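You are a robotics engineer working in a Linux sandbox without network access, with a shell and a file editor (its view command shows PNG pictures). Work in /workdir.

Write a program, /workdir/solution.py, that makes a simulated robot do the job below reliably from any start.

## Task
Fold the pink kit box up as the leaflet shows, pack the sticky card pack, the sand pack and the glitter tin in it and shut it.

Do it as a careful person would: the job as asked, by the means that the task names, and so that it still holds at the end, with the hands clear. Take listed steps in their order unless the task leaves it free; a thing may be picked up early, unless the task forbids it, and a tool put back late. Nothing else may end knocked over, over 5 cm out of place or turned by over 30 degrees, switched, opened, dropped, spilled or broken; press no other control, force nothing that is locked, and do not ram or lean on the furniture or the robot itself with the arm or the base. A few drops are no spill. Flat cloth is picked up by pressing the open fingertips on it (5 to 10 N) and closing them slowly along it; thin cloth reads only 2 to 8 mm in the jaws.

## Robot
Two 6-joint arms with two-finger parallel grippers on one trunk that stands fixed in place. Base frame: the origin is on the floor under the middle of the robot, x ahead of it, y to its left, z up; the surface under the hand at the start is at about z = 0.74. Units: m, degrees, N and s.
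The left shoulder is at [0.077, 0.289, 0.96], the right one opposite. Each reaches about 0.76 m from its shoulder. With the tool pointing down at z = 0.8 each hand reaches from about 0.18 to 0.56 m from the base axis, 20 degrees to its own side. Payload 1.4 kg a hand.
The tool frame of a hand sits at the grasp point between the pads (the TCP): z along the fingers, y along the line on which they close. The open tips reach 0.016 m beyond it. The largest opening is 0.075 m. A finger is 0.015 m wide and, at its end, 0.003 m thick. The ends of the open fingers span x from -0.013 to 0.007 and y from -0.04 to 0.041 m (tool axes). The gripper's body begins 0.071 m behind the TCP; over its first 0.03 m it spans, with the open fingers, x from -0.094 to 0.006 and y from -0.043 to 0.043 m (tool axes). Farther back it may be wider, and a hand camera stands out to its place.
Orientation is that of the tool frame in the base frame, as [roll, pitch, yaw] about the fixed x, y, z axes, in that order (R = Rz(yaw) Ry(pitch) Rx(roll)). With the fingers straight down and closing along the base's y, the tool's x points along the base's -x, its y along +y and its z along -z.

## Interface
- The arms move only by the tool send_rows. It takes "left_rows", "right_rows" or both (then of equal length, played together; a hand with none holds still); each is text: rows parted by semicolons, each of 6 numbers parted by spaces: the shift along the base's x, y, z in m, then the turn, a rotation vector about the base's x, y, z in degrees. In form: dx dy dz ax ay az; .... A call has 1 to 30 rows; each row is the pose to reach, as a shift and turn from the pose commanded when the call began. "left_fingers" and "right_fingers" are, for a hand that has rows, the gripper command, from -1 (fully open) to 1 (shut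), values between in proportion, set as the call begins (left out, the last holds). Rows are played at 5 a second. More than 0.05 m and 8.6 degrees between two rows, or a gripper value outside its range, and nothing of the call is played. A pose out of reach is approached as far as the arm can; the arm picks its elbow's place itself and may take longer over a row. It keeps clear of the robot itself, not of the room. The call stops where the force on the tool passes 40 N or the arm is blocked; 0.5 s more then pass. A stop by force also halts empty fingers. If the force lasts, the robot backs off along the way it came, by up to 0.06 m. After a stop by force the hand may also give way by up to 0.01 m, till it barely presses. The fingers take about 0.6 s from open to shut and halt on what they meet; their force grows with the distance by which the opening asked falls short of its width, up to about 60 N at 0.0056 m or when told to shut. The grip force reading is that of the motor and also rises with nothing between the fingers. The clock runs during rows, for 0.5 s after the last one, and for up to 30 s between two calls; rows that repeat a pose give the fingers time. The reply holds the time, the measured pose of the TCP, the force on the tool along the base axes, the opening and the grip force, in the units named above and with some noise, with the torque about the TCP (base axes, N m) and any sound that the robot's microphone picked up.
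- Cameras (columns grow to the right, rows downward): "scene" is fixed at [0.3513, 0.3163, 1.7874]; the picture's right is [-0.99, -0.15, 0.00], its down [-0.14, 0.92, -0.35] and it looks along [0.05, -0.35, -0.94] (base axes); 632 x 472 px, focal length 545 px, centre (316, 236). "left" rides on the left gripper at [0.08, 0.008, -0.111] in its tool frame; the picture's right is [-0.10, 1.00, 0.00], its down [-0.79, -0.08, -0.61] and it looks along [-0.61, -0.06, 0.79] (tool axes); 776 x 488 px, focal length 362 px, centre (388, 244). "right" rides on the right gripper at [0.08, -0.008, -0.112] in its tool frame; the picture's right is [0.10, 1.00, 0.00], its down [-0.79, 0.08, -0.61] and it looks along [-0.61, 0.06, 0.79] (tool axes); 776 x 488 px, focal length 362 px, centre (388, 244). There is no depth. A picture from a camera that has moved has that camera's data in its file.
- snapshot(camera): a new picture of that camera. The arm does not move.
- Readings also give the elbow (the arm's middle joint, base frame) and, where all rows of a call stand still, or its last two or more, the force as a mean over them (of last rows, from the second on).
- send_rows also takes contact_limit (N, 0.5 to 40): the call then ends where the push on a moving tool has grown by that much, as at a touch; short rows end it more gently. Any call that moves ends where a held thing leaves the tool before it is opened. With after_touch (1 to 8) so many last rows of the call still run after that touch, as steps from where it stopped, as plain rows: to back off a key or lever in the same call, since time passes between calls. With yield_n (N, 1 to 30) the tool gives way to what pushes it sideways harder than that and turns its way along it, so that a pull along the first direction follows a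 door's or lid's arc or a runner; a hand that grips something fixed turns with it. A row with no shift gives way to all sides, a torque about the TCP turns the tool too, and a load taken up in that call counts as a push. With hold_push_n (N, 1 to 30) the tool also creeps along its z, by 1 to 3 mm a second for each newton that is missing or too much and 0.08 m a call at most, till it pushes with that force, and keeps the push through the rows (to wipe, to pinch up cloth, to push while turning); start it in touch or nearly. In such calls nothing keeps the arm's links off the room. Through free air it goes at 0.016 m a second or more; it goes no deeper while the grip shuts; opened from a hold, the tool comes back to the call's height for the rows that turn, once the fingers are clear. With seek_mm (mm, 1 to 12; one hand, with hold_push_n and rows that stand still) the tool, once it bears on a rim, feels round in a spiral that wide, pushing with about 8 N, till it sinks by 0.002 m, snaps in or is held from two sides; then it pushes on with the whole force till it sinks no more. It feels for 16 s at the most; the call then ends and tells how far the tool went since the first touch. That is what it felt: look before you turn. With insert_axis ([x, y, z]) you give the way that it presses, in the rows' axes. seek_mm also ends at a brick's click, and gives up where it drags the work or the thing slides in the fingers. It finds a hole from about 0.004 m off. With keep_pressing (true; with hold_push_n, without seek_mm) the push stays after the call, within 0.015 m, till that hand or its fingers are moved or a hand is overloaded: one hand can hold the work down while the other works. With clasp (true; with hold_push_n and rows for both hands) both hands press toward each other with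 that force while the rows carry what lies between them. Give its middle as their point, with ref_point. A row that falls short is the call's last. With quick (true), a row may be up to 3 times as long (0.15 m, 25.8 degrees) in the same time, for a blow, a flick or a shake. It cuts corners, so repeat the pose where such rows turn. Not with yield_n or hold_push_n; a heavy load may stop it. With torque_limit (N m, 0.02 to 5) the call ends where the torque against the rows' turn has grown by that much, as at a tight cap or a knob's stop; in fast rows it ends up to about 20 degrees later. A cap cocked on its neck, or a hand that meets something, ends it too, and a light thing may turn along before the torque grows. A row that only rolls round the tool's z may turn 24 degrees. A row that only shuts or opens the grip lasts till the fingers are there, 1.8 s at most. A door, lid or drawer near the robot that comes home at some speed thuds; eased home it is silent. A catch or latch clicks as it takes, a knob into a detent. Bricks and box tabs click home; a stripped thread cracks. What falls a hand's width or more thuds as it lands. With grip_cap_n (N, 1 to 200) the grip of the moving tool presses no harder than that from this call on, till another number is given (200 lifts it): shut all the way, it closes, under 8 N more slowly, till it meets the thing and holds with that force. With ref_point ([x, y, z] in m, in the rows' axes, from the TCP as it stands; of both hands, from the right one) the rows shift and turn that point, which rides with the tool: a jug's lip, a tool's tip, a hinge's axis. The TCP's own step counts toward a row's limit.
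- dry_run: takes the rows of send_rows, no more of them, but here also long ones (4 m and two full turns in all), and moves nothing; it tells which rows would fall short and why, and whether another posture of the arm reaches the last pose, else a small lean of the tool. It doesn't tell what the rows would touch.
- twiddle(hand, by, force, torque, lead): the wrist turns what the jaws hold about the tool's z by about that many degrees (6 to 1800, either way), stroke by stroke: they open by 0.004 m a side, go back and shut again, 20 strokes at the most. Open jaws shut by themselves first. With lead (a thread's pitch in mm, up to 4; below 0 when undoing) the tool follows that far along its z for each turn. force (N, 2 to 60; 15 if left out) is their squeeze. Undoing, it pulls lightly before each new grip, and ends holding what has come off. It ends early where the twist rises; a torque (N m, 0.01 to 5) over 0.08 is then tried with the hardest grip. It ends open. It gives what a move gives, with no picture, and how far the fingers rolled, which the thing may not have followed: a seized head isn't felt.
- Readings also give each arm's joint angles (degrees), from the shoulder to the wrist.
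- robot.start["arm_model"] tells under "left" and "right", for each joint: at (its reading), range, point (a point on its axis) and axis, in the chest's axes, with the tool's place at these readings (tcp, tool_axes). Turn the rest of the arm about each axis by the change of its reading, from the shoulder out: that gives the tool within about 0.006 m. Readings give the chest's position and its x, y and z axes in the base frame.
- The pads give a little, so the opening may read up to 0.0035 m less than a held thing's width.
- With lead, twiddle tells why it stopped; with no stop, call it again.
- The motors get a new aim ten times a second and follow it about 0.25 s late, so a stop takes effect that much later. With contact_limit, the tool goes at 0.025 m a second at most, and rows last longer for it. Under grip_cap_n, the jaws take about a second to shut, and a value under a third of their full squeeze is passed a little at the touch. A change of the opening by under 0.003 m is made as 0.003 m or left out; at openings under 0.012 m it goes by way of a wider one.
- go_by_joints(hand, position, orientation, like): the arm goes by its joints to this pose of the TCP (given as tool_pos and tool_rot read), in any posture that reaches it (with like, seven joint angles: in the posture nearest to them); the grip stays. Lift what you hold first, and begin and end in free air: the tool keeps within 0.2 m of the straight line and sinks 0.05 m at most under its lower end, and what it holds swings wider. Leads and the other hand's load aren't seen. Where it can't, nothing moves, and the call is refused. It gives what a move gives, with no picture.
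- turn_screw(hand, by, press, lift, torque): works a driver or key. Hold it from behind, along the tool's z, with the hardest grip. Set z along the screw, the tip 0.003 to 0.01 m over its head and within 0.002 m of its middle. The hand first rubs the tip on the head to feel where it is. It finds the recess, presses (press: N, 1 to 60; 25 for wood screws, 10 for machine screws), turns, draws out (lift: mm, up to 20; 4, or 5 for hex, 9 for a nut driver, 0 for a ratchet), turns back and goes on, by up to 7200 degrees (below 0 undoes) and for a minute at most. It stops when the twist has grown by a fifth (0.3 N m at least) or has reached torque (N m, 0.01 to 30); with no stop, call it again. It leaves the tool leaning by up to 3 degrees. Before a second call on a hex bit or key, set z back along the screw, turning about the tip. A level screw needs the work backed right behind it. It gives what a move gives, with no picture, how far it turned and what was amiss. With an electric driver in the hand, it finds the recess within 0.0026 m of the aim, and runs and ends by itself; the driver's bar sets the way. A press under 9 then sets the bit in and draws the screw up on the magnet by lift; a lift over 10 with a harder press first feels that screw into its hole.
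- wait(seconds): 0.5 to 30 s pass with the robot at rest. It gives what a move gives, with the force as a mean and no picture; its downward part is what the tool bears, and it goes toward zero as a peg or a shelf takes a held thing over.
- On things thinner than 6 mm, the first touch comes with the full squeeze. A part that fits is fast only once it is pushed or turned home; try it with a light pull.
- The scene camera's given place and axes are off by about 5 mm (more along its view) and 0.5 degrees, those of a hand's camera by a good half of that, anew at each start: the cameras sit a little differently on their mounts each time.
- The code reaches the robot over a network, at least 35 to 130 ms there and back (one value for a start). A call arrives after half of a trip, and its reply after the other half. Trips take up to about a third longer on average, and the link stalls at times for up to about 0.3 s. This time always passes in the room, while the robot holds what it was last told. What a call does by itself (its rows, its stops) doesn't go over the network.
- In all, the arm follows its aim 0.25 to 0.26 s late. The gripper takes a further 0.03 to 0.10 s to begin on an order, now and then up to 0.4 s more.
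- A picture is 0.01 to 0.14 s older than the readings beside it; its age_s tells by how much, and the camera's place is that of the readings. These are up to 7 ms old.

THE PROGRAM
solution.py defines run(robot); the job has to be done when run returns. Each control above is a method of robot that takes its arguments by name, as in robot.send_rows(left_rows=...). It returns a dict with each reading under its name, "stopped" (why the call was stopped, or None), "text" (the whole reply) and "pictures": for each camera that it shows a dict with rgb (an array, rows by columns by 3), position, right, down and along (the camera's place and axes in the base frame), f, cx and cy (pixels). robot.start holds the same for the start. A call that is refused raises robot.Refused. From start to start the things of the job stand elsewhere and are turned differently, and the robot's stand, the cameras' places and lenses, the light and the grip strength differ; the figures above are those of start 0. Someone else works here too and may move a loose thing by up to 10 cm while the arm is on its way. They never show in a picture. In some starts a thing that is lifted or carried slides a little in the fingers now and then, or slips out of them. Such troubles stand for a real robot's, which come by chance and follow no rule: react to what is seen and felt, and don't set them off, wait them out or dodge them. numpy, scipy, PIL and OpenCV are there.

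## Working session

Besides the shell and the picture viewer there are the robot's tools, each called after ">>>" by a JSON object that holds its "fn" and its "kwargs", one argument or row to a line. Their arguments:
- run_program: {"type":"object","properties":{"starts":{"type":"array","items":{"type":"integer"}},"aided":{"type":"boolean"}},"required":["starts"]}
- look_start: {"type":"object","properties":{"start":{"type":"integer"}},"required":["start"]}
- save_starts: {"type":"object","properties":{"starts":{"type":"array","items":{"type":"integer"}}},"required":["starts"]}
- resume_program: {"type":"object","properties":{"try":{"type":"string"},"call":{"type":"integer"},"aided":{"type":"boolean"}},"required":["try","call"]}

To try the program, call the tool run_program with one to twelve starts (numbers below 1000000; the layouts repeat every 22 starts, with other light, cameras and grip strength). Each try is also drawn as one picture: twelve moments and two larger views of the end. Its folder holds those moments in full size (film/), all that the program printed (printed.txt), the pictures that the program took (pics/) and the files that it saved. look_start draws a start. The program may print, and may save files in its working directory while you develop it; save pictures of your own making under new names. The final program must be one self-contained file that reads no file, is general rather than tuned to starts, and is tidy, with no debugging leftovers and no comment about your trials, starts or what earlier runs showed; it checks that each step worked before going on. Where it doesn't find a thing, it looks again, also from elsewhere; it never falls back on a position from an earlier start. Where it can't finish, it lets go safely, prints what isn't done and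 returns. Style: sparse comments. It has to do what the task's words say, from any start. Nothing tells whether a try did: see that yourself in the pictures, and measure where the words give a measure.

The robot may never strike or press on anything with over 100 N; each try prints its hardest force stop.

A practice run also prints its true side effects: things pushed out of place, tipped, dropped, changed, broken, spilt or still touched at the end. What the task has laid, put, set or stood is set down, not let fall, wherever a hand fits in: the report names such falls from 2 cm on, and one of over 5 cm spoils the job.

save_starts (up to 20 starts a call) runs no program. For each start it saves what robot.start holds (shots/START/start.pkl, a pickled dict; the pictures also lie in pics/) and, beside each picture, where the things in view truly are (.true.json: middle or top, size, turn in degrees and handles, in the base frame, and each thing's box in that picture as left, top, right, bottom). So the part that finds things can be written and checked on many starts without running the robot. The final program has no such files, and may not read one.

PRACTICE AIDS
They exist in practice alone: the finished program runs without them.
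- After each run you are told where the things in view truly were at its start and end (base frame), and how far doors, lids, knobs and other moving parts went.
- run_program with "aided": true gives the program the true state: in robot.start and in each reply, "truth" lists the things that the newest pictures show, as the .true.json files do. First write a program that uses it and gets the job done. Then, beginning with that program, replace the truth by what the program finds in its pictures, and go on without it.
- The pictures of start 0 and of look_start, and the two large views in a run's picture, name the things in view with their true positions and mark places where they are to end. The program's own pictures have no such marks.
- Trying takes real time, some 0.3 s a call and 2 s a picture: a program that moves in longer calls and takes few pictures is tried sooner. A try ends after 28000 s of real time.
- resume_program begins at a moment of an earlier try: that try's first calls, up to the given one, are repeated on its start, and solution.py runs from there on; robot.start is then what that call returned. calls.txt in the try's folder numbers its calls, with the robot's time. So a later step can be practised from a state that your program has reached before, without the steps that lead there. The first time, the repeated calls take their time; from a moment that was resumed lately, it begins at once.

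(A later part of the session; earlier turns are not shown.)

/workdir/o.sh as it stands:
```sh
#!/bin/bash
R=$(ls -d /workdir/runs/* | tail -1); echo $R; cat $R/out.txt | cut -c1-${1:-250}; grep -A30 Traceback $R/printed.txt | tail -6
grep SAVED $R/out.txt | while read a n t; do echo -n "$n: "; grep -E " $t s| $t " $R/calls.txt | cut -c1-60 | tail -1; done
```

```bash
cd /workdir; ./o.sh 330
```

```text
/workdir/runs/024_start1
dragged err [ 0.6 -3.8 -0.7] F [-2.1 -1.8 -1.9] gap 75.0 box [13.  9.  1.] -1 0 
up err [-5.7  5.3 -3.5] F [ 2.1 -1.2  3.5] gap 75.0 box [13.  9.  2.] -2 0 
hold err [-0.8 -2.1  0.3] F [  0.1   0.3 -17.2] gap 74.7 box [-1. -0.  2.] 0 0 
z -0.5 touch [-120.1   -0.7   -0.9] err [-7.1 -0.7 -0.1] F [ 2.7 -0.3 -0.8] gap 75.0 box [-1. -0.  2.] 0 0 
21 err [-0.6 -0.3  0.6] F [ 7.6  0.3 -1.8] gap 75.0 box [ 4.  0. 27.] 0 20 bw=5.3 ls=4.9 rs=19.2
46 err [19.1  5.2 -7.2] F [ 0.8 -0.7 -3.1] gap 75.0 box [-2. -0.  5.] 0 2 rlw=1.4 rs=2.5
back 30 err [21.8  2.3 -2.6] F [ 0.9  0.2 -1.1] gap 75.0 box [-2. -0.  5.] 0 2 rlw=1.4 rs=2.5
back 22 err [22.6  0.3 -1.4] F [0.5 1.3 3. ] gap 75.0 box [-2. -0.  5.] 0 2 rlw=1.4 rs=2.5
back 16 err [23.5  0.6 -0.1] F [-0.2  1.2  3.2] gap 75.0 box [-2. -0.  5.] 0 2 rlw=1.4 rs=2.5
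off err [ 3.5 -0.1  0.1] F [-1.6  0.9  3.7] gap 75.0 box [-2. -0.  5.] 0 2 rlw=1.4 rs=2.5
 box [-2. -0.  5.] 0 2 rlw=1.4 rs=2.5
 box [-2. -0.  5.] 0 2 rlw=1.4 rs=2.5
SAVED s1 82.8
under err [-7.5 -2.  -2.9] F [ 4.3  0.4 -1.9] gap 75.0 box [-1. -0.  8.] 0 5 rs=5
15 err [-5.5  2.4 -2.3] F [ 3.5 -0.7 -0.8] gap 75.0 box [ 2.  0. 26.] 0 18 bw=5 fw=2.1 rs=18.2
30 err [-2.8  1.1 -3.4] F [ 0.2 -0.2  2.6] gap 75.0 box [ 9. -1. 41.] 0 31 bw=8.8 fw=2.2 ls=2.9 rs=30.8
45 err [-3.9  0.2 -3.9] F [ 1.  -0.   2.7] gap 75.0 box [19. -0. 55.] 0 44 bw=13.3 ls=4.9 rs=42.5
55 err [-6.6 -1.9 -4.9] F [1.2 0.9 4.3] gap 75.0 box [28. -1. 65.] 1 52 bw=16.8 ls=4.9 rs=49.6
grip err [-6.3 -2.8 -2.8] F [ 4.7  0.6 -2. ] gap 2.1 box [28. -2. 63.] 1 53 bw=19.1 ls=3.3 rlw=7.4 rs=52.6
free err [-5.1 -2.9 -3.7] F [2.8 0.7 0.8] gap 2.1 box [37. -2. 69.] 1 46 bw=7 ls=9.2 l=1.5 rs=32
55 err [-1.7 -1.7 -1. ] F [ 1.1  0.1 -3.5] gap 2.1 box [20. -2. 54.] 1 37 bw=7.9 ls=17.9 l=1.5 rs=30
60 err [ 0.1 -0.8  0.2] F [ 0.2 -0.2 -4.4] gap 2.1 box [ 9. -2. 35.] 1 25 bw=6.8 ls=34.5 rs=25.5
65 err [ 0.7 -2.9  0.5] F [-1.9  1.1 -1.8] gap 2.1 box [ 1. -2. 16.] 1 10 bw=4.6 ls=54.5 rs=25.5
70 err [-1.2 -3.4 -0.5] F [-0.6  0.8 -5.3] gap 2.1 box [-2. -3.  2.] 1 0 bw=3.5 ls=69.9 rs=25.4
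90 err [ 1.7 -3.   0.3] F [-1.4  0.4 -7.9] gap 2.1 box [ 0. -4.  2.] 0 0 bw=2.6 ls=89.3 rs=25.3
110 err [ 1.3 -2.4  0.4] F [-0.5  0.8 -4.5] gap 2.1 box [ 0. -4.  1.] 0 0 bw=2.6 lbe=-2.4 ls=109.2 rs=25.3
open err [-0.5 -0.3 -0.4] F [0.4 0.1 1.5] gap 29.9 box [ 7. -3.  2.] 1 0 bw=2.7 lbe=-1.5 ls=57.1 rs=25.2
 box [11. -1.  1.] 0 0 
    u, s, vh = gufunc(a, signature=signature)
               ~~~~~~^^^^^^^^^^^^^^^^^^^^^^^^
    raise LinAlgError("SVD did not converge")
numpy.linalg.LinAlgError: SVD did not converge
s1: 64 82.8 s wait
```

```bash
cd /workdir && ls && cat core.py && cat dev.py && cat steps.py && cat o.sh
```

```text
__pycache__
blank.py
core.py
dev.py
dev_old.py
kin.py
o.sh
pics
runs
shots
solution.py
start0
steps.py
tmp
tools_m.py
import numpy as np
from scipy.spatial.transform import Rotation as Rot

TABLE = 0.74
SIDE = {'left': 1, 'right': -1}
OTHER = {'left': 'right', 'right': 'left'}
LIMITS = np.array([[-148, 173], [-88, 118], [2, 175], [-88, 88], [2, 178], [-118, 118.]])
STIFFNESS = np.array([4.4, 7.1, 4.4, .39, .33, .18])
FRICTION = np.array([.08, .24, .14, .45, .55, .62])
FLEX = np.array([.01, .028, .01, .44, .43, .1])
FLANGE = np.array([[0, 0, 1.], [0, 1, 0], [-1, 0, 0]])
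DOWN = np.diag([-1., 1, -1])
TIP = np.array([.0015, 0, .014])
ZERO = np.zeros(3)
# Arm errors: joint offsets, base shift, base tilt, link lengths, sag, camera shift, camera turn.
ERROR_MEAN = np.r_[0, .65, -.1, 0, 0, 0, 0, 0, -3.3, 0, -1, -1.7, -1.4, -.5, 0, .28, .05, .44, .43, 0, np.zeros(6)]
ERROR_SD = np.r_[1, .5, .5, 2, 2, 2.5, 10, 6, 3, .15, .2, .8, .8, .6, .01, .1, .1, .15, .15, .05, [2.7] * 3, [.25] * 3]


class Failed(Exception):
    pass


def sin(a):
    return np.sin(np.radians(a))


def cos(a):
    return np.cos(np.radians(a))


def atan2(y, x):
    return np.degrees(np.arctan2(y, x))


def wrap(a):
    return (a + 180) % 360 - 180


def unit(v):
    return np.asarray(v, float) / np.linalg.norm(v)


def rot_x(a):
    return np.array([[1., 0, 0], [0, cos(a), -sin(a)], [0, sin(a), cos(a)]])


def rot_y(a):
    return np.array([[cos(a), 0, sin(a)], [0, 1., 0], [-sin(a), 0, cos(a)]])


def rot_z(a):
    return np.array([[cos(a), -sin(a), 0], [sin(a), cos(a), 0], [0, 0, 1.]])


def turn(v):
    return Rot.from_rotvec(np.radians(v)).as_matrix()


def turn_of(R):
    return np.degrees(Rot.from_matrix(R).as_rotvec())


def frame(z, x):
    """Tool axes with the fingers along z and the camera side towards x."""
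    z = unit(z)
    x = unit(x - np.dot(x, z) * z)
    return np.c_[x, np.cross(z, x), z]


def arm_base(hand):
    return np.array([.06, .3 * SIDE[hand], .96])


def chain(hand, q, link=ZERO):
    """Joint points, joint axes and the tool's pose."""
    s, base = SIDE[hand], arm_base(hand)
    R0 = rot_z(-s * q[0])
    shoulder = base + R0 @ [.02, 0, 0]
    R1 = R0 @ rot_y(q[1])
    elbow = shoulder + R1 @ [0, 0, .264 + link[0]]
    R2 = R1 @ rot_y(q[2] - 90)
    fore = elbow + R2 @ [.245 + link[1], 0, .06 + .24 * link[1]]
    R3 = R2 @ rot_y(q[3])
    wrist = fore + R3 @ [.074 + link[2], 0, 0]
    R4 = R3 @ rot_z(s * (q[4] - 90))
    R5 = R4 @ rot_x(-s * q[5])
    points = np.array([base, shoulder, elbow, fore, wrist, wrist])
    axes = np.array([[0, 0, -s], R0[:, 1], R0[:, 1], R0[:, 1], s * R3[:, 2], -s * R4[:, 0]])
    return points, axes, wrist + R5 @ [.1663, 0, -.044], R5 @ FLANGE


def inverse(hand, p, R):
    s = SIDE[hand]
    w = p - .1663 * R[:, 2] - .044 * R[:, 0] - arm_base(hand)
    yaw = atan2(w[1], w[0])
    z = rot_z(-yaw) @ R[:, 2]
    pitch, swing = atan2(-z[2], z[0]), np.degrees(np.arcsin(np.clip(z[1], -1, 1)))
    M = (rot_z(yaw) @ rot_y(pitch) @ rot_z(swing)).T @ R @ FLANGE.T
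    r, u = np.hypot(w[0], w[1]) - .02 - .074 * cos(pitch), w[2] + .074 * sin(pitch)
    upper, fore = .264, np.hypot(.245, .06)
    c = (r * r + u * u - upper ** 2 - fore ** 2) / (2 * upper * fore)
    if abs(c) > 1:
        return None
    bend = np.degrees(np.arccos(c))
    shoulder = atan2(r, u) - atan2(fore * sin(bend), upper + fore * c)
    elbow = bend + atan2(.06, .245)
    return np.array([-s * yaw, shoulder, elbow, pitch - shoulder - elbow + 90, 90 + s * swing,
                     -s * atan2(M[2, 1], M[1, 1])])


def margin(hand, p, R):
    q = inverse(hand, p, R)
    return -99 if q is None else min(np.min(q - LIMITS[:, 0]), np.min(LIMITS[:, 1] - q), q[2] - 20)


def levers(hand, q, point):
    """Joint torques for each newton at a point of the tool."""
    points, axes, p, R = chain(hand, q)
    return np.cross(axes, p + R @ point - points)


def gravity(hand, q):
    P, A, p, R = chain(hand, q)
    masses = [(1.47, (P[1] + P[2]) / 2), (.98, (P[2] + P[3]) / 2),
              (.47, P[3] + (P[4] - P[3]) * .676 + SIDE[hand] * A[4] * .03),
              (.4, P[4] + R[:, 2] * .01), (.7, p - R @ [.035, 0, .09])]
    torque = np.zeros(6)
    for j, (mass, centre) in enumerate(masses, 2):
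        d = centre - P[:j]
        torque[:j] -= 9.81 * mass * (A[:j, 0] * d[:, 1] - A[:j, 1] * d[:, 0])
    return torque / [1, 10, 5, 1, 1, 1]


def true_pose(hand, q, error):
    p, R = chain(hand, q + error[:6] + error[14:20] * gravity(hand, q), error[11:14] / 1000)[2:]
    tilt = turn([error[9], error[10], 0])
    return arm_base(hand) + tilt @ (p - arm_base(hand)) + error[6:9] / 1000, tilt @ R


def camera_pose(hand, q, error):
    s = SIDE[hand]
    p, R = true_pose(hand, q, error)
    mount = frame([-.6088, -.0596 * s, .791], np.array([-.0974 * s, .9952, 0]))
    return p + R @ (np.array([.0803, .0078 * s, -.1119]) + error[20:23] / 1000), R @ turn(error[23:26]) @ mount


class Aim:
    """A pose of a point of the tool, and the force and torque that it is to exert there."""

    def __init__(self, p, R, force=ZERO, point=TIP, torque=ZERO):
        self.p, self.R, self.point = np.array(p, float), R, np.array(point, float)
        self.force, self.torque = np.array(force, float), np.array(torque, float)

    def tcp(self):
        return self.p - self.R @ self.point

    def moved(self, shift=ZERO, force=ZERO):
        return Aim(self.p + shift, self.R, force, self.point)

    def towards(self, end, step):
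        p = self.tcp() + self.R @ end.point
        v = turn_of(end.R @ self.R.T)
        n = max(np.linalg.norm(end.p - p) / step, np.linalg.norm(end.tcp() - self.tcp()) / .04,
                np.linalg.norm(v) / 6.5, np.linalg.norm(end.force - self.force) / 5)
        n = max(1, int(np.ceil(n - 1e-3)))
        return [Aim(p + (end.p - p) * t, turn(v * t) @ self.R, self.force + (end.force - self.force) * t, end.point,
                    self.torque + (end.torque - self.torque) * t) for t in np.arange(1, n + 1) / n]


class Arm:
    def __init__(self, bot, hand):
        self.bot, self.hand = bot, hand
        self.error, self.cov = ERROR_MEAN.copy(), np.diag(ERROR_SD ** 2)
        self.resume()

    def resume(self):
        self.command = self.reading()
        self.wanted, self.lead = self.joints(), np.zeros(6)
        self.aim = Aim(*true_pose(self.hand, self.wanted, self.error), point=ZERO)

    def reading(self):
        last = self.bot.last
        return (np.array(last[self.hand + '_tool_pos']),
                Rot.from_euler('xyz', last[self.hand + '_tool_rot'], degrees=True).as_matrix())

    def joints(self):
        coarse = np.delete(self.bot.last[self.hand + '_joint angles'], 2)
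        fine = inverse(self.hand, *self.reading())
        return fine if fine is not None and abs(fine - coarse).max() < 1 else coarse

    def gap(self):
        return self.bot.last[self.hand + '_finger_gap'] * 1000

    def force(self):
        """The force that the tool exerts, from how far the joints trail their command."""
        q, commanded = self.joints(), inverse(self.hand, *self.command)
        if commanded is None:
            return ZERO
        A = levers(self.hand, q, self.aim.point) / (STIFFNESS * FRICTION)[:, None]
        return np.linalg.lstsq(A, (commanded - q - self.lead) / FRICTION, rcond=None)[0]

    def pose(self, point=None):
        q = self.joints()
        q = q - FLEX * (levers(self.hand, q, self.aim.point) @ self.force())
        p, R = true_pose(self.hand, q, self.error)
        return p + R @ (self.aim.point if point is None else point), R

    def solve(self, aim):
        p, R = aim.tcp(), aim.R
        for _ in range(3):
            q = inverse(self.hand, p, R)
            if q is None:
                raise Failed('a pose is out of reach')
            at, axes = true_pose(self.hand, q, self.error)
            p, R = p + aim.tcp() - at, aim.R @ axes.T @ R
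        return q

    def loaded(self, q, aim):
        torque = levers(self.hand, q, aim.point) @ aim.force + chain(self.hand, q)[1] @ aim.torque
        return chain(self.hand, q + self.lead + torque * (1 / STIFFNESS + FLEX))[2:]

    def plan(self, aims, step):
        """Commanded poses that lead the joints by their friction and by the load."""
        poses = []
        for end in aims:
            for self.aim in self.aim.towards(end, step):
                q = self.solve(self.aim)
                self.lead = np.clip(self.lead + 2 * (q - self.wanted), -FRICTION, FRICTION)
                self.wanted = q
                poses.append(self.loaded(q, self.aim))
        return poses

    def move(self, *aims, step=.04, grip=None, **options):
        return self.bot.play({self: self.plan(aims, step)}, {self: grip}, **options)

    def settle(self, rounds=2, within=.0007):
        bias = np.zeros(6)
        for k in range(rounds):
            miss = self.wanted - self.joints()
            if np.linalg.norm(np.radians(miss) @ levers(self.hand, self.wanted, self.aim.point)) < within:
                break
            off = abs(miss) > .3 * FRICTION
            same = off & (self.lead * miss > .9 * FRICTION * abs(miss))
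            bias += np.clip(miss, -FRICTION, FRICTION) * same
            self.lead = np.where(off, FRICTION * np.sign(miss), self.lead)
            self.bot.play({self: [self.loaded(self.wanted + bias, self.aim)]})

    def grip(self, gap, **options):
        self.bot.play({self: [self.command] * 3}, {self: gap}, **options)

    def go(self, aim):
        q = self.solve(aim)
        p, R = chain(self.hand, q)[2:]
        before = self.joints()
        self.bot.last = self.bot.robot.go_by_joints(
            hand=self.hand, position=p.tolist(), orientation=Rot.from_matrix(R).as_euler('xyz', degrees=True).tolist())
        self.command, self.aim, self.wanted = (p, R), aim, q
        self.lead = np.clip(q - before, -FRICTION, FRICTION) * 0


class Bot:
    def __init__(self, robot):
        self.robot, self.last = robot, robot.start
        if 'left_tool_pos' not in self.last:
            self.last = robot.wait(seconds=.5)
        self.arms = {hand: Arm(self, hand) for hand in SIDE}

    def play(self, paths, grips=None, **options):
        """Sends commanded poses as rows; returns whether all were played."""
        paths = {arm: self.divided([arm.command] + path) for arm, path in paths.items()}
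        count = max(map(len, paths.values()))
        for k in range(0, count, 30):
            call = dict(options)
            for arm, path in paths.items():
                part = (path + path[-1:] * (count - len(path)))[k:k + 30]
                p0, R0 = arm.command
                call[arm.hand + '_rows'] = '; '.join(
                    '%.5f %.5f %.5f %.3f %.3f %.3f' % (*(p - p0), *turn_of(R @ R0.T)) for p, R in part)
                if (grips or {}).get(arm) is not None:
                    call[arm.hand + '_fingers'] = float(np.clip(1 - grips[arm] / 37.5, -1, 1))
                arm.command = part[-1]
            self.last = self.robot.send_rows(**call)
            if self.last['stopped'] or 'short by' in self.last['text']:
                print('STOP', self.last['stopped'], [l for l in self.last['text'].split('\n') if 'short' in l])
                for arm in paths:
                    arm.resume()
                return False
        return True

    @staticmethod
    def divided(poses):
        out = []
        for (p0, R0), (p1, R1) in zip(poses, poses[1:]):
            v = turn_of(R1 @ R0.T)
            n = int(max(np.linalg.norm(p1 - p0) / .048, np.linalg.norm(v) / 8.3)) + 1
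            out += [(p0 + (p1 - p0) * k / n, turn(v * k / n) @ R0) for k in range(1, n + 1)]
        return out
import pickle,sys,cv2
from core import *
np.set_printoptions(precision=1,suppress=True,linewidth=200)
def quiet(): sys.stdout=open('out.txt','w',buffering=1)
class Box:
    def __init__(s,c,yaw): s.c=np.array([c[0],c[1],TABLE]);s.yaw=yaw;s.R=rot_z(yaw)
    def world(s,v): return s.c+s.R@np.array(v,float)/1000
    def local(s,p): return s.R.T@(p-s.c)*1000
    def aim(s,v,R,force=ZERO,point=TIP,torque=ZERO): return Aim(s.world(v),s.R@R,s.R@np.array(force,float),point,s.R@np.array(torque,float))
PIV={'back wall':(0,69),'front wall':(0,-69),'left side':(-76.5,0),'right side':(76.5,0)}
def truth(b): return {t['name'].replace('pink kit box ',''):t for t in b.last.get('truth',[])}
def truebox(b):
    T=truth(b);t=T['pink kit box'];c=np.array(t['centre']);yaw=t['yaw'];A=[(0,0)];W=[c[:2]]
    for n,v in PIV.items():
        if n in T: A.append(v);W.append(T[n]['pivot'][:2])
    A=np.array(A)/1000;W=np.array(W);return Box((W-A@rot_z(yaw)[:2,:2].T).mean(0),yaw)
def ang(b): return ' '.join('%s=%g'%(''.join(w[0] for w in n.split()),t['now']) for n,t in sorted(truth(b).items()) if abs(t.get('now',0))>1.3)
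def now(b,n): return truth(b).get(n,{}).get('now',np.nan)
def st(b,box,arm=None,m=''):
    t=truth(b).get('pink kit box');s=''
    if t: s='box %s %g %g'%(box.local(np.array(t['centre'])).round(),t['yaw']-box.yaw,t['tilt'])
    if arm: s='err %s F %s gap %.1f '%(box.R.T@(arm.pose()[0]-arm.aim.p)*1000,box.R.T@arm.force(),arm.gap())+s
    snd=[l for l in b.last['text'].split('\n') if 'sound' in l or 'click' in l or 'heard' in l]
    print(m,s,ang(b),*snd)
def save(b,name,**kw):
    pickle.dump(({h:{k:v for k,v in a.__dict__.items() if k!='bot'} for h,a in b.arms.items()},kw),open('/workdir/tmp/%s.pkl'%name,'wb'));print('SAVED',name,b.last['time'])
def snap(b,c):
    r=b.robot.snapshot(camera=c)
    if r.get('truth'): b.last=dict(b.last,truth=r['truth'])
    return r['pictures'][c]
def load(robot,name,snapit=True):
    quiet();b=Bot(robot);d=pickle.load(open('/workdir/tmp/%s.pkl'%name,'rb'));kw={}
    if isinstance(d,dict):
        for h,a in b.arms.items(): a.error=d['x'][h];a.cov=d['P'][h];a.resume();a.command=d['cmd'][h]
    else:
        for h,a in b.arms.items(): a.__dict__.update(d[0][h])
        kw=d[1]
    if snapit: snap(b,'scene')
    return b,b.arms['left'],b.arms['right'],kw
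def home(a): a.go(Aim([.25,.5*SIDE[a.hand],.98],DOWN,point=ZERO))
def pad(sign,gap=75): return TIP+[0,sign*gap/2000,0]
from dev import *
UP=np.array([0,0,1.])
def land(b,box,arm,at,R,pt=TIP,gap=None,high=60,go=True):
    at=np.array(at,float);A=lambda v,f=ZERO:box.aim(v,R,f,pt)
    (arm.go if go else arm.move)(A(at+UP*high));arm.move(A(at+UP*5),grip=gap);arm.settle()
    arm.move(A(at-UP*3.5),step=.003)
    for i in range(3):
        p=box.local(arm.pose()[0])
        if p[2]-box.local(arm.aim.p)[2]>1.6: break
        arm.move(arm.aim.moved(-UP*.002))
    return np.array([at[0],at[1],p[2]+.3])
def hold(b,box,arm,at,away,tilt=30,press=22,gap=75,high=70):
    away=np.array([*away,0.]);R=frame(-away*sin(tilt)-UP*cos(tilt),away)
    p=land(b,box,arm,[*at,2.4],R,gap=gap,high=high);arm.move(box.aim(p,R,-UP*press));return arm.aim
def against(b,arm,holder,aims,step=.04,share=.6,grip=None):
    rows=[];hrows=[];base=holder.aim
    for end in aims:
        for a in arm.aim.towards(end,step):
            rows+=arm.plan([a],1)[-1:];f=-a.force*share;f[2]=base.force[2]
            hrows+=holder.plan([base.moved(force=f)],1)[-1:]
    return b.play({arm:rows,holder:hrows},{arm:grip})
def drag(b,box,arm,goal,at=(0,0),x=(0,-1,0),press=9,tilt=0):
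    x=np.array(x,float);R=frame(-x*sin(tilt)-UP*cos(tilt),x);p=land(b,box,arm,[*at,2.4],R,gap=75)
    a0=box.aim(p,R,-UP*press);a1=goal.aim(p,R,-UP*press);d=a1.p-a0.p;t=wrap(goal.yaw-box.yaw)
    n=np.hypot(np.linalg.norm(d),np.radians(t)*.04);f=d/n*.6*press;tq=UP*np.radians(t)*.04/n*.6*press*.04
    arm.move(a0,Aim(a0.p,a0.R,a0.force+f,torque=tq),Aim(a1.p,a1.R,a1.force+f,torque=tq),step=.012);st(b,goal,arm,'dragged')
    arm.move(a1.moved(),a1.moved(UP*.07));st(b,goal,arm,'up')

def pry(b,box,arm,holder,edge,out,length,peak,x,push=8,back=(35,28,22,16),seg=2,lean=-8,go=True):
    out=np.array(out,float);edge=np.array([*edge,0.]);T=lambda t:frame(-out*sin(t)-UP*cos(t),np.array(x,float));R=T(8);pt=pad(np.sign(R[:,1]@out))
    A=lambda v,f=ZERO,t=8:box.aim(v,T(t),f,pt)
    z=land(b,box,arm,edge+out*7,R,pt,75,go=go)[2];edge[2]=z
    arm.move(A(edge+out*7-UP*.3),A(edge-out*8-UP*.3),step=.003);e=box.local(arm.pose()[0]);st(b,box,arm,'z %.1f touch %s'%(z,e));e[2]=z
    arm.aim=A(e,-out*3);arm.wanted=arm.solve(arm.aim)
    def at(a,n=push):
        along=out*cos(a)+UP*sin(a);normal=UP*cos(a)-out*sin(a)
        return A(e+(along-out)*length,-along*n+normal*300/length*min(1,a/20),np.interp(a,[12,peak],[8,lean]))
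    against(b,arm,holder,[at(0)],share=.4)
    path=np.r_[np.cumsum([2,2,3,4,5]),np.arange(24,np.radians(peak)*length,8),np.radians(peak)*length]/length*57.3
    for part in np.array_split(path,seg):
        against(b,arm,holder,map(at,part),share=.4);st(b,box,arm,'%.0f'%part[-1])
    for a in back: against(b,arm,holder,[at(a)],share=.4,step=.008);st(b,box,arm,'back %d'%a)
    against(b,arm,holder,[at(a,0).moved(),A(e+(out*cos(a)+UP*sin(a))*(length+25)-out*length)]);st(b,box,arm,'off')
def side_aim(box,s,a,tilt=0,r=20,press=0,m=0):
    """side s at angle a from the table; the base turned up by tilt about the other side's crease"""
    out=np.array([s,0,0.]);along=out*cos(a)+UP*sin(a);crease=-out*76.5+(out*cos(tilt)+UP*sin(tilt))*153+UP*1.2
    return box.aim(crease+along*r,frame(-along,np.array([0,-1.,0])),-UP*press,TIP,np.cross(out,UP)*.28*m)
#!/bin/bash
R=$(ls -d /workdir/runs/* | tail -1); echo $R; cat $R/out.txt | cut -c1-${1:-250}; grep -A30 Traceback $R/printed.txt | tail -6
grep SAVED $R/out.txt | while read a n t; do echo -n "$n: "; grep -E " $t s| $t " $R/calls.txt | cut -c1-60 | tail -1; done
```

```bash
cd /workdir && cat solution.py && cat blank.py && cat dev_old.py | head -250
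```

```text
import sys
sys.path.insert(0,'/workdir')
from steps import *
def run(robot):
    b,L,R,kw=load(robot,'s0');box=truebox(b)
    drag(b,box,R,Box((.35,0.02),-90));box=truebox(b)
    hold(b,box,R,(93,0),(1,0),tilt=35,press=17);st(b,box,R,'hold')
    pry(b,box,L,R,(-121,0),(-1,0,0),197.5,46,(0,-1,0),back=(30,22,16))
    for t in (2,10): b.last=robot.wait(seconds=t);st(b,box)
    save(b,'s1',box=box)
    T=lambda t:frame([sin(t),0,-cos(t)],np.array([0,-1.,0]))
    def P(a,r,t=40,gap=75):
        return box.aim(np.array([76.5,0,1.2])+np.array([-cos(a),0,sin(a)])*r,T(t),point=pad(1,gap))
    L.move(P(1,215),P(1,180),step=.02);st(b,box,L,'under')
    for a in (15,30,45,55): L.move(P(a,176),step=.015);st(b,box,L,a)
    t=55;L.move(side_aim(box,-1,t,t,20),step=.01,grip=0);st(b,box,L,'grip')
    R.move(R.aim.moved(),R.aim.moved(np.array([0,-.04,.06])));home(R);snap(b,'scene');st(b,box,L,'free')
    for a,tl in [(55,40),(60,25),(65,10),(70,0),(90,0),(110,0)]:
        L.move(side_aim(box,-1,a,tl,20,4*(tl==0)+2,1),step=.015);st(b,box,L,a)
    L.move(side_aim(box,-1,88));L.grip(30);st(b,box,L,'open');L.move(L.aim.moved(UP*.06));home(L);snap(b,'scene');st(b,box);box=truebox(b);t=now(b,'right side')
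    R.go(side_aim(box,1,t+5,0,75));R.move(side_aim(box,1,t+5,0,55),grip=30);R.move(side_aim(box,1,t+5),step=.02);R.grip(0);st(b,box,R,'grip')
    for a in (65,90,106):
        R.move(side_aim(box,1,a,0,20,6,1),step=.015);st(b,box,R,a)
    R.move(side_aim(box,1,86));R.grip(30);st(b,box,R,'open');R.move(R.aim.moved(UP*.06));home(R);b.last=robot.wait(seconds=20);snap(b,'scene');st(b,box)
    save(b,'s2',box=box)
import numpy as np,cv2
from kin import *
from scipy.ndimage import map_coordinates
from scipy.optimize import least_squares
HALF=[(0,-163.4),(22,-163.4),(25,-166.4),(57,-166.4),(60,-163.4),(70.6,-163.4),(73.5,-121),(73.5,-114),(77.5,-114),(77.5,-66),(79.5,-66),(79.5,-124.1),(109.2,-124.1),(119.3,-103.8),(119.3,-66),(121.1,-66),(121.1,66),(119.3,66),(119.3,97.8),(109.2,117.6),(79.5,117.6),(79.5,66),(76.5,66),(76.5,114),(72.2,114),(72.2,119),(78,120.6),(85.8,125.3),(93.8,134.1),(101.7,146.2),(108.7,160.3),(108.7,220.3),(72.2,234.5),(72.2,242),(66.8,242),(55.4,277.8),(0,277.8)]
SLOT=[(23.8,-64.7),(23.8,-60.1),(59.9,-60.1),(59.9,-64.7)]
TOP=.0026
def outline(half=HALF):
    h=np.array(half,float);return np.vstack([h,(h*[-1,1])[::-1][1:-1]])
def samples(step=4):
    P=[];N=[];I=[];segs=list(zip(HALF[:-1],HALF[1:]))+list(zip(SLOT,SLOT[1:]+SLOT[:1]))
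    for i,(a,b) in enumerate(segs):
        a=np.array(a,float);b=np.array(b,float)
        L=np.linalg.norm(b-a)
        if L<5.9 or (abs(a[0]-b[0])<.1 and 76<abs(a[0])<80): continue
        n=max(1,int((L-4)/step));t=(b-a)/L
        for k in range(n):
            for s in (1,-1): P.append((a+t*(2+(L-4)*(k+.5)/n))*[s,1]);N.append([s*t[1],-t[0]]);I.append(i)
    P=np.array(P);N=np.array(N)
    return np.c_[P/1000,np.full(len(P),TOP)],np.c_[N,np.zeros(len(P))],np.array(I),segs
def pinkness(rgb):
    f=cv2.GaussianBlur(rgb.astype('f4'),(0,0),.8)+12
    return (f[...,0]+.6*f[...,2]-1.6*f[...,1])/f.sum(-1)
def cam(p): return np.array(p['position'],float),Rot.from_matrix(np.c_[p['right'],p['down'],p['along']]).as_matrix()
def proj(p,c,C,P):
    q=(P-c)@C;return np.c_[q[:,0]/q[:,2]*p['f']+p['cx']-.5,q[:,1]/q[:,2]*p['f']+p['cy']-.5],q[:,2]
def fit_cam(p,bc,byaw,dbg=False):
    P,N,I,_=samples();B=Rz(byaw);P=P@B.T+[bc[0],bc[1],.74];N=N@B.T
    c0,C0=cam(p);pk=pinkness(p['rgb']);g=p['rgb'].astype('f4').mean(-1)
    dark=cv2.dilate(cv2.morphologyEx((cv2.blur(g,(3,3))<85).astype('u1'),cv2.MORPH_OPEN,np.ones((7,7))),np.ones((9,9)))
    hi=np.percentile(pk[:200],90);lo=np.median(pk[(pk<hi-.05)&(g>100)])
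    gb=cv2.GaussianBlur(g,(0,0),.8)+12
    m=(pk-lo)/(hi-lo)*gb/np.median(gb[pk>(hi+lo)/2])
    x=np.zeros(6)
    def pose(x): return c0+x[:3]/1000,Rot.from_rotvec(np.radians(x[3:])).as_matrix()@C0
    for rng in [40,30,20,12,8,5,4,3]:
        c,C=pose(x);u,z=proj(p,c,C,P);T=np.cross(N,[0,0,1]);t=proj(p,c,C,P+T*.001)[0]-u;t/=np.linalg.norm(t,axis=1)[:,None]
        n=np.c_[t[:,1],-t[:,0]];n*=np.sign(((proj(p,c,C,P+N*.001)[0]-u)*n).sum(1))[:,None]
        s=np.arange(-rng-3,rng+3.1,.5);U=u[:,None]+s[None,:,None]*n[:,None]
        v=map_coordinates(m,[U[...,1],U[...,0]],order=1,cval=np.nan);d=map_coordinates(dark,[U[...,1],U[...,0]],order=0)
        gr=np.nan_to_num(v[:,4:-8]-v[:,8:-4],nan=0)*(d[:,12:]==0)*(d[:,:-12]==0)*np.isfinite(v[:,12:]+v[:,:-12]);k=np.argmax(gr-1e-3*abs(s[6:-6]),1);i=np.arange(len(k))
        ok=(gr[i,k]>.25)&(z>.03)&(k>1)&(k<gr.shape[1]-2)
        w=np.clip(gr-.6*gr[i,k][:,None],0,None)*(abs(np.arange(gr.shape[1])[None]-k[:,None])<6);off=(w*s[6:-6]).sum(1)/(w.sum(1)+1e-9)
        E=(u+off[:,None]*n)[ok];nn=n[ok];PP=P[ok]
        def res(x): return np.r_[((proj(p,*pose(x),PP)[0]-E)*nn).sum(1),x[:3]/30,x[3:]/10]
        r=least_squares(res,x,loss='cauchy',f_scale=max(.7,rng/6));x=r.x
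    e=r.fun[:-6];cov=np.linalg.inv(r.jac.T@r.jac)
    return dict(x=x,pose=pose(x),n=int((abs(e)<1.5).sum()),tot=len(e),rms=np.median(abs(e)),sd=np.sqrt(np.diag(cov)),E=E,nn=nn,P=PP,e=e,I=I[ok],N=N[ok],ok=ok)
import numpy as np, pickle, cv2
from kin import *
import blank
from blank import cam,proj
np.set_printoptions(precision=1,suppress=True,linewidth=200)
Z0=.74;TR=[]
def rv(R): return np.degrees(Rot.from_matrix(R).as_rotvec())
def eul(e): return Rot.from_euler('xyz',e,degrees=True).as_matrix()
def rvm(v): return Rot.from_rotvec(np.radians(v)).as_matrix()
def unit(v): v=np.asarray(v,float);return v/np.linalg.norm(v)
def chain(h,q,link=(0,0,0)):
    s=SIDE[h];b=np.array([.06,.3*s,.96]);P=[b];A=[np.array([0,0,-s*1.])]
    R=Rz(-s*q[0]);sh=b+R@[.02,0,0];P.append(sh);A.append(R[:,1])
    R=R@Ry(q[1]);el=sh+R@[0,0,.264+link[0]];P.append(el);A.append(R[:,1])
    R=R@Ry(q[2]-90);w1=el+R@[.245+link[1],0,.06+link[1]*.24];P.append(w1);A.append(R[:,1])
    R=R@Ry(q[3]);w=w1+R@[.074+link[2],0,0];P.append(w);A.append(s*R[:,2]);m5=w1+R@[.05,0,.03]
    R=R@Rz(s*(q[4]-90));P.append(w);A.append(-s*R[:,0]);R=R@Rx(-s*q[5])
    return np.array(P),np.array(A),w+R@[.1663,0,-.044],R@T0,m5
def grav(h,q):
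    P,A,p,R,m5=chain(h,q)
    M=[(1,1.47,(P[1]+P[2])/2),(2,.98,P[2]*.5+P[3]*.5),(3,.47,m5),(4,.4,P[4]+R[:,2]*.01),(5,.7,p-R@[.035,0,.09])]
    t=np.zeros(6)
    for j,m,c in M:
        d=c-P[:j+1];t[:j+1]+=-9.81*m*(A[:j+1,0]*d[:,1]-A[:j+1,1]*d[:,0])
    return t/[1,10,5,1,1,1]
def mount(h):
    s=SIDE[h];C=Rot.from_matrix(np.array([[-.0974*s,.9952,0],[-.7873,-.0771*s,-.6118],[-.6088,-.0596*s,.791]]).T).as_matrix()
    return np.array([.0803,.0078*s,-.1119]),C
# q6 bt3 br2 link3 grav6 mt3 mr3
MEAN=np.r_[0,.65,-.1,0,0,0, 0,0,-3.3, 0,-1, -1.7,-1.4,-.5, 0,.28,.05,.44,.43,0, 0,0,0, 0,0,0]
SD=np.r_[1,.5,.5,2,2,2.5, 10,6,3, .15,.2, .8,.8,.6, .01,.1,.1,.15,.15,.05, 2.7,2.7,2.7, .25,.25,.25]
def true_pose(h,q,x):
    _,_,p,R,_=chain(h,q+x[:6]+x[14:20]*grav(h,q),x[11:14]/1000);b=np.array([.06,.3*SIDE[h],.96]);B=rvm([x[9],x[10],0])
    return b+B@(p-b)+x[6:9]/1000,B@R
def cam_pose(h,q,x):
    p,R=true_pose(h,q,x);m,C=mount(h);return p+R@(m+x[20:23]/1000),R@rvm(x[23:26])@C
class Bot:
    def __init__(s,robot,state=None):
        s.r=robot;s.last=robot.start;s.cmd={};s.log=[]
        if 'left_tool_pos' not in s.last: s.last=robot.wait(seconds=.5)
        s.x={h:MEAN.copy() for h in SIDE};s.P={h:np.diag(SD**2) for h in SIDE};s.T={}
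        for h in SIDE: s.cmd[h]=s.read(h)
        if state: s.__dict__.update(pickle.load(open(state,'rb')))
    def save(s,name): pickle.dump({k:v for k,v in s.__dict__.items() if k not in('r','last','log')},open(name,'wb'));print('saved',name,'t',s.last['time'])
    def read(s,h): return np.array(s.last[h+'_tool_pos']),eul(s.last[h+'_tool_rot'])
    def q(s,h):
        q=ik(h,*s.read(h));q1=np.delete(s.last[h+'_joint angles'],2)
        return q if q is not None and abs(q-q1).max()<1 else q1
    def pose(s,h): return true_pose(h,s.q(h),s.x[h])
    def toread(s,h,p,R):
        a,A=np.array(p,float),R
        for i in range(3):
            q=ik(h,a,A)
            if q is None: print('unreachable',h,p);break
            b,B=true_pose(h,q,s.x[h]);a=a+p-b;A=R@B.T@A
        return a,A
    def go(s,h,p,R):
        p,R=s.toread(h,p,R)
        try:
            s.last=s.r.go_by_joints(hand=h,position=list(map(float,p)),orientation=list(map(float,Rot.from_matrix(R).as_euler('xyz',degrees=True))))
            s.cmd[h]=(np.array(p,float),R);return True
        except s.r.Refused as e: print('refused',e,margin(h,p,R));return False
    def rows(s,paths,grip={},**kw):
        n=max(map(len,paths.values()))
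        for k in range(0,n,30):
            a=dict(kw)
            for h,path in paths.items():
                path=(list(path)+[path[-1]]*(n-len(path)))[k:k+30];p0,R0=s.cmd[h]
                a[h+'_rows']='; '.join('%.5f %.5f %.5f %.3f %.3f %.3f'%(*(p-p0),*rv(R@R0.T)) for p,R in path);s.cmd[h]=path[-1]
                if h in grip: a[h+'_fingers']=float(grip[h])
            s.last=s.r.send_rows(**a)
            for h in paths: TR.append((h,s.cmd[h],s.read(h),np.r_[s.last[h+'_contact_force'],s.last[h+'_moment']],s.last['stopped']))
            if s.last['stopped']:
                print('STOP',s.last['stopped'])
                for h in paths: s.cmd[h]=s.read(h)
                return False
            t=[l for l in s.last['text'].split('\n') if 'sound' in l or 'heard' in l or 'short' in l]
            if t: print(t)
        return True
    def line(s,a,b,step=.04,turn=8):
        (p0,R0),(p1,R1)=a,b;v=rv(R1@R0.T);n=max(1,int(np.ceil(max(np.linalg.norm(p1-p0)/step,np.linalg.norm(v)/turn)-1e-6)))
        return [(p0+(p1-p0)*k/n,rvm(v*k/n)@R0) for k in range(1,n+1)]
    def path(s,h,way,step=.04,bias=0):
        out=[s.cmd[h]]
        for p,R in way:
            a,A=s.toread(h,p,R);out+=s.line(out[-1],(a+bias,A),step)
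        return out[1:]
    def move(s,h,p,R,step=.04,grip=None,fix=0,**kw):
        s.rows({h:s.path(h,[(p,R)],step)},{} if grip is None else {h:grip},**kw)
        for i in range(fix):
            a,A=s.pose(h);e=p-a
            if np.linalg.norm(e)<.0007: break
            s.shift(h,e*.9)
    def shift(s,h,d,step=.02,**kw):
        p,R=s.cmd[h];return s.rows({h:s.line((p,R),(p+d,R),step)},**kw)
    def grip(s,h,g): s.rows({h:[s.cmd[h]]*3},{h:g})
    def snap(s,c):
        r=s.r.snapshot(camera=c);p=r['pictures'][c]
        if r.get('truth'): s.T.update({t['name'].replace('pink kit box ',''):t for t in r['truth']})
        if c!='scene': p['pose']=cam_pose(c,s.q(c),s.x[c])
        s.log.append(dict(cam=c,pic=p,read={k:v for k,v in s.last.items() if k not in('pictures','text')},truth=r.get('truth'),x={h:v.copy() for h,v in s.x.items()}))
        return p
    def calib(s,h,bc,byaw):
        s.last=s.r.wait(seconds=.5);p=s.snap(h);q=s.q(h);c,C=p['pose']
        f=blank.fit_cam(dict(p,position=c,right=C[:,0],down=C[:,1],along=C[:,2]),bc,byaw);ok=abs(f['e'])<1.2
        if ok.sum()<30: print('calib failed');return
        r=lambda x:((proj(p,*cam_pose(h,q,x),f['P'][ok])[0]-f['E'][ok])*f['nn'][ok]).sum(1)
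        x0=s.x[h];x=x0.copy();Pi=np.linalg.inv(s.P[h]);old=s.pose(h)[0]
        for it in range(3):
            e=r(x);J=np.array([(r(x+v*1e-2)-e)*100 for v in np.eye(len(x))]).T
            H=Pi+J.T@J/1.5**2;x=x-np.linalg.solve(H,Pi@(x-x0)+J.T@e/1.5**2)
        s.x[h]=x;s.P[h]=np.linalg.inv(H);print('calib',h,ok.sum(),'%.2f'%np.std(r(x)),(s.pose(h)[0]-old)*1000)
    def dump(s): pickle.dump(s.log,open('log.pkl','wb'))
def home(h): return np.array([0.25,0.5*SIDE[h],0.98]),DOWN
def views(h,c,B,rng,n):
    out=[]
    while len(out)<n:
        tgt=c+B@[rng.uniform(-.06,.06),rng.uniform(-.05,.15),0]
        R=Rz(rng.uniform(-110,110))@Ry(rng.uniform(-30,15))@Rx(rng.uniform(-20,20))@DOWN
        p=tgt-R@np.array([-.28,0,.96])*rng.uniform(.25,.38)-R@[.08,0,-.111]
        if margin(h,p,R)<10 or p[2]<.8 or p[0]<.28 or p[1]*SIDE[h]<-.1: continue
        out.append((p,R))
    return sorted(out,key=lambda v:ik(h,*v)[5])
def setup(b,n=4):
    for h in SIDE: b.go(h,*home(h))
    b.snap('scene');c,yaw=truepose(b)
    b.c,b.yaw=c,yaw
    for h in SIDE:
        for v in views(h,c,Rz(yaw),np.random.default_rng(1),n):
            if b.go(h,*v): b.calib(h,c,yaw)
        b.go(h,*home(h))

PIV={'back wall':(0,69),'front wall':(0,-69),'left side':(-76.5,0),'right side':(76.5,0)}
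def truepose(b):
    T=b.T['pink kit box'];c=np.array(T['centre']);c[2]=Z0;yaw=T['yaw']
    A=[(0,0)];W=[c[:2]]
    for n,v in PIV.items():
        if n in b.T: A.append(v);W.append(b.T[n]['pivot'][:2])
    A=np.array(A)/1000;W=np.array(W);c[:2]=(W-A@Rz(yaw)[:2,:2].T).mean(0)
    return c,yaw
def angles(b,snap=True):
    if snap: b.T={};b.snap('scene')
    else: b.T.update({t['name'].replace('pink kit box ',''):t for t in b.last['truth']})
    T=b.T.get('pink kit box',{})
    print('  box',T.get('centre'),T.get('yaw'),T.get('tilt'),{''.join(w[0] for w in n.split()):t['now'] for n,t in sorted(b.T.items()) if abs(t.get('now',0))>.5})
TIP=np.array([.0015,0,.014])
def W(b,x,y,z): return b.c+Rz(b.yaw)@np.array([x,y,z])/1000
def tcp(b,v,R,tip=TIP): return W(b,*v)-R@tip
def tipat(b,h,tip=TIP):
    p,R=b.pose(h);return Rz(b.yaw).T@(p+R@tip-b.c)*1000
def show(b,h,m=''):
    a,A=b.read(h);print(m,h,'tip',tipat(b,h),'cmd-read',Rz(b.yaw).T@(b.cmd[h][0]-a)*1000,rv(b.cmd[h][1]@A.T),'F',Rz(b.yaw).T@b.last[h+'_contact_force'])
def tool(b,z,y):
    z=unit(z);y=unit(np.array(y,float)-np.dot(y,z)*z);return Rz(b.yaw)@np.c_[np.cross(y,z),y,z]
def sd(a): return np.sin(np.radians(a))
def cd(a): return np.cos(np.radians(a))
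import builtins
def quiet():
    import sys;sys.stdout=open('out.txt','w',buffering=1)
def now(b,n):
    for t in b.last['truth']:
        if t['name']=='pink kit box '+n: return t['now']
def boxat(b):
    for t in b.last['truth']:
        if t['name']=='pink kit box': return Rz(b.yaw).T@(np.array(t['centre'])-b.c)*1000,t['yaw']-b.yaw,t['tilt']
def resync(b):
    b.T.update({t['name'].replace('pink kit box ',''):t for t in b.last['truth']});b.c,b.yaw=truepose(b)
def bs(b,h,v,step=.02,**kw): return b.shift(h,Rz(b.yaw)@np.array(v,float)/1000,step,**kw)
def rel(b,h,pts,grip=None,**kw):
    p,R=b.cmd[h];return b.rows({h:[(p+Rz(b.yaw)@np.array(v,float)/1000,R) for v in pts]},{} if grip is None else {h:grip},**kw)
def F(b,h): return Rz(b.yaw).T@b.last[h+'_contact_force']
def allang(b): return {''.join(w[0] for w in t['name'].split()[3:]):t['now'] for t in b.last['truth'] if abs(t.get('now',0))>.15}
```

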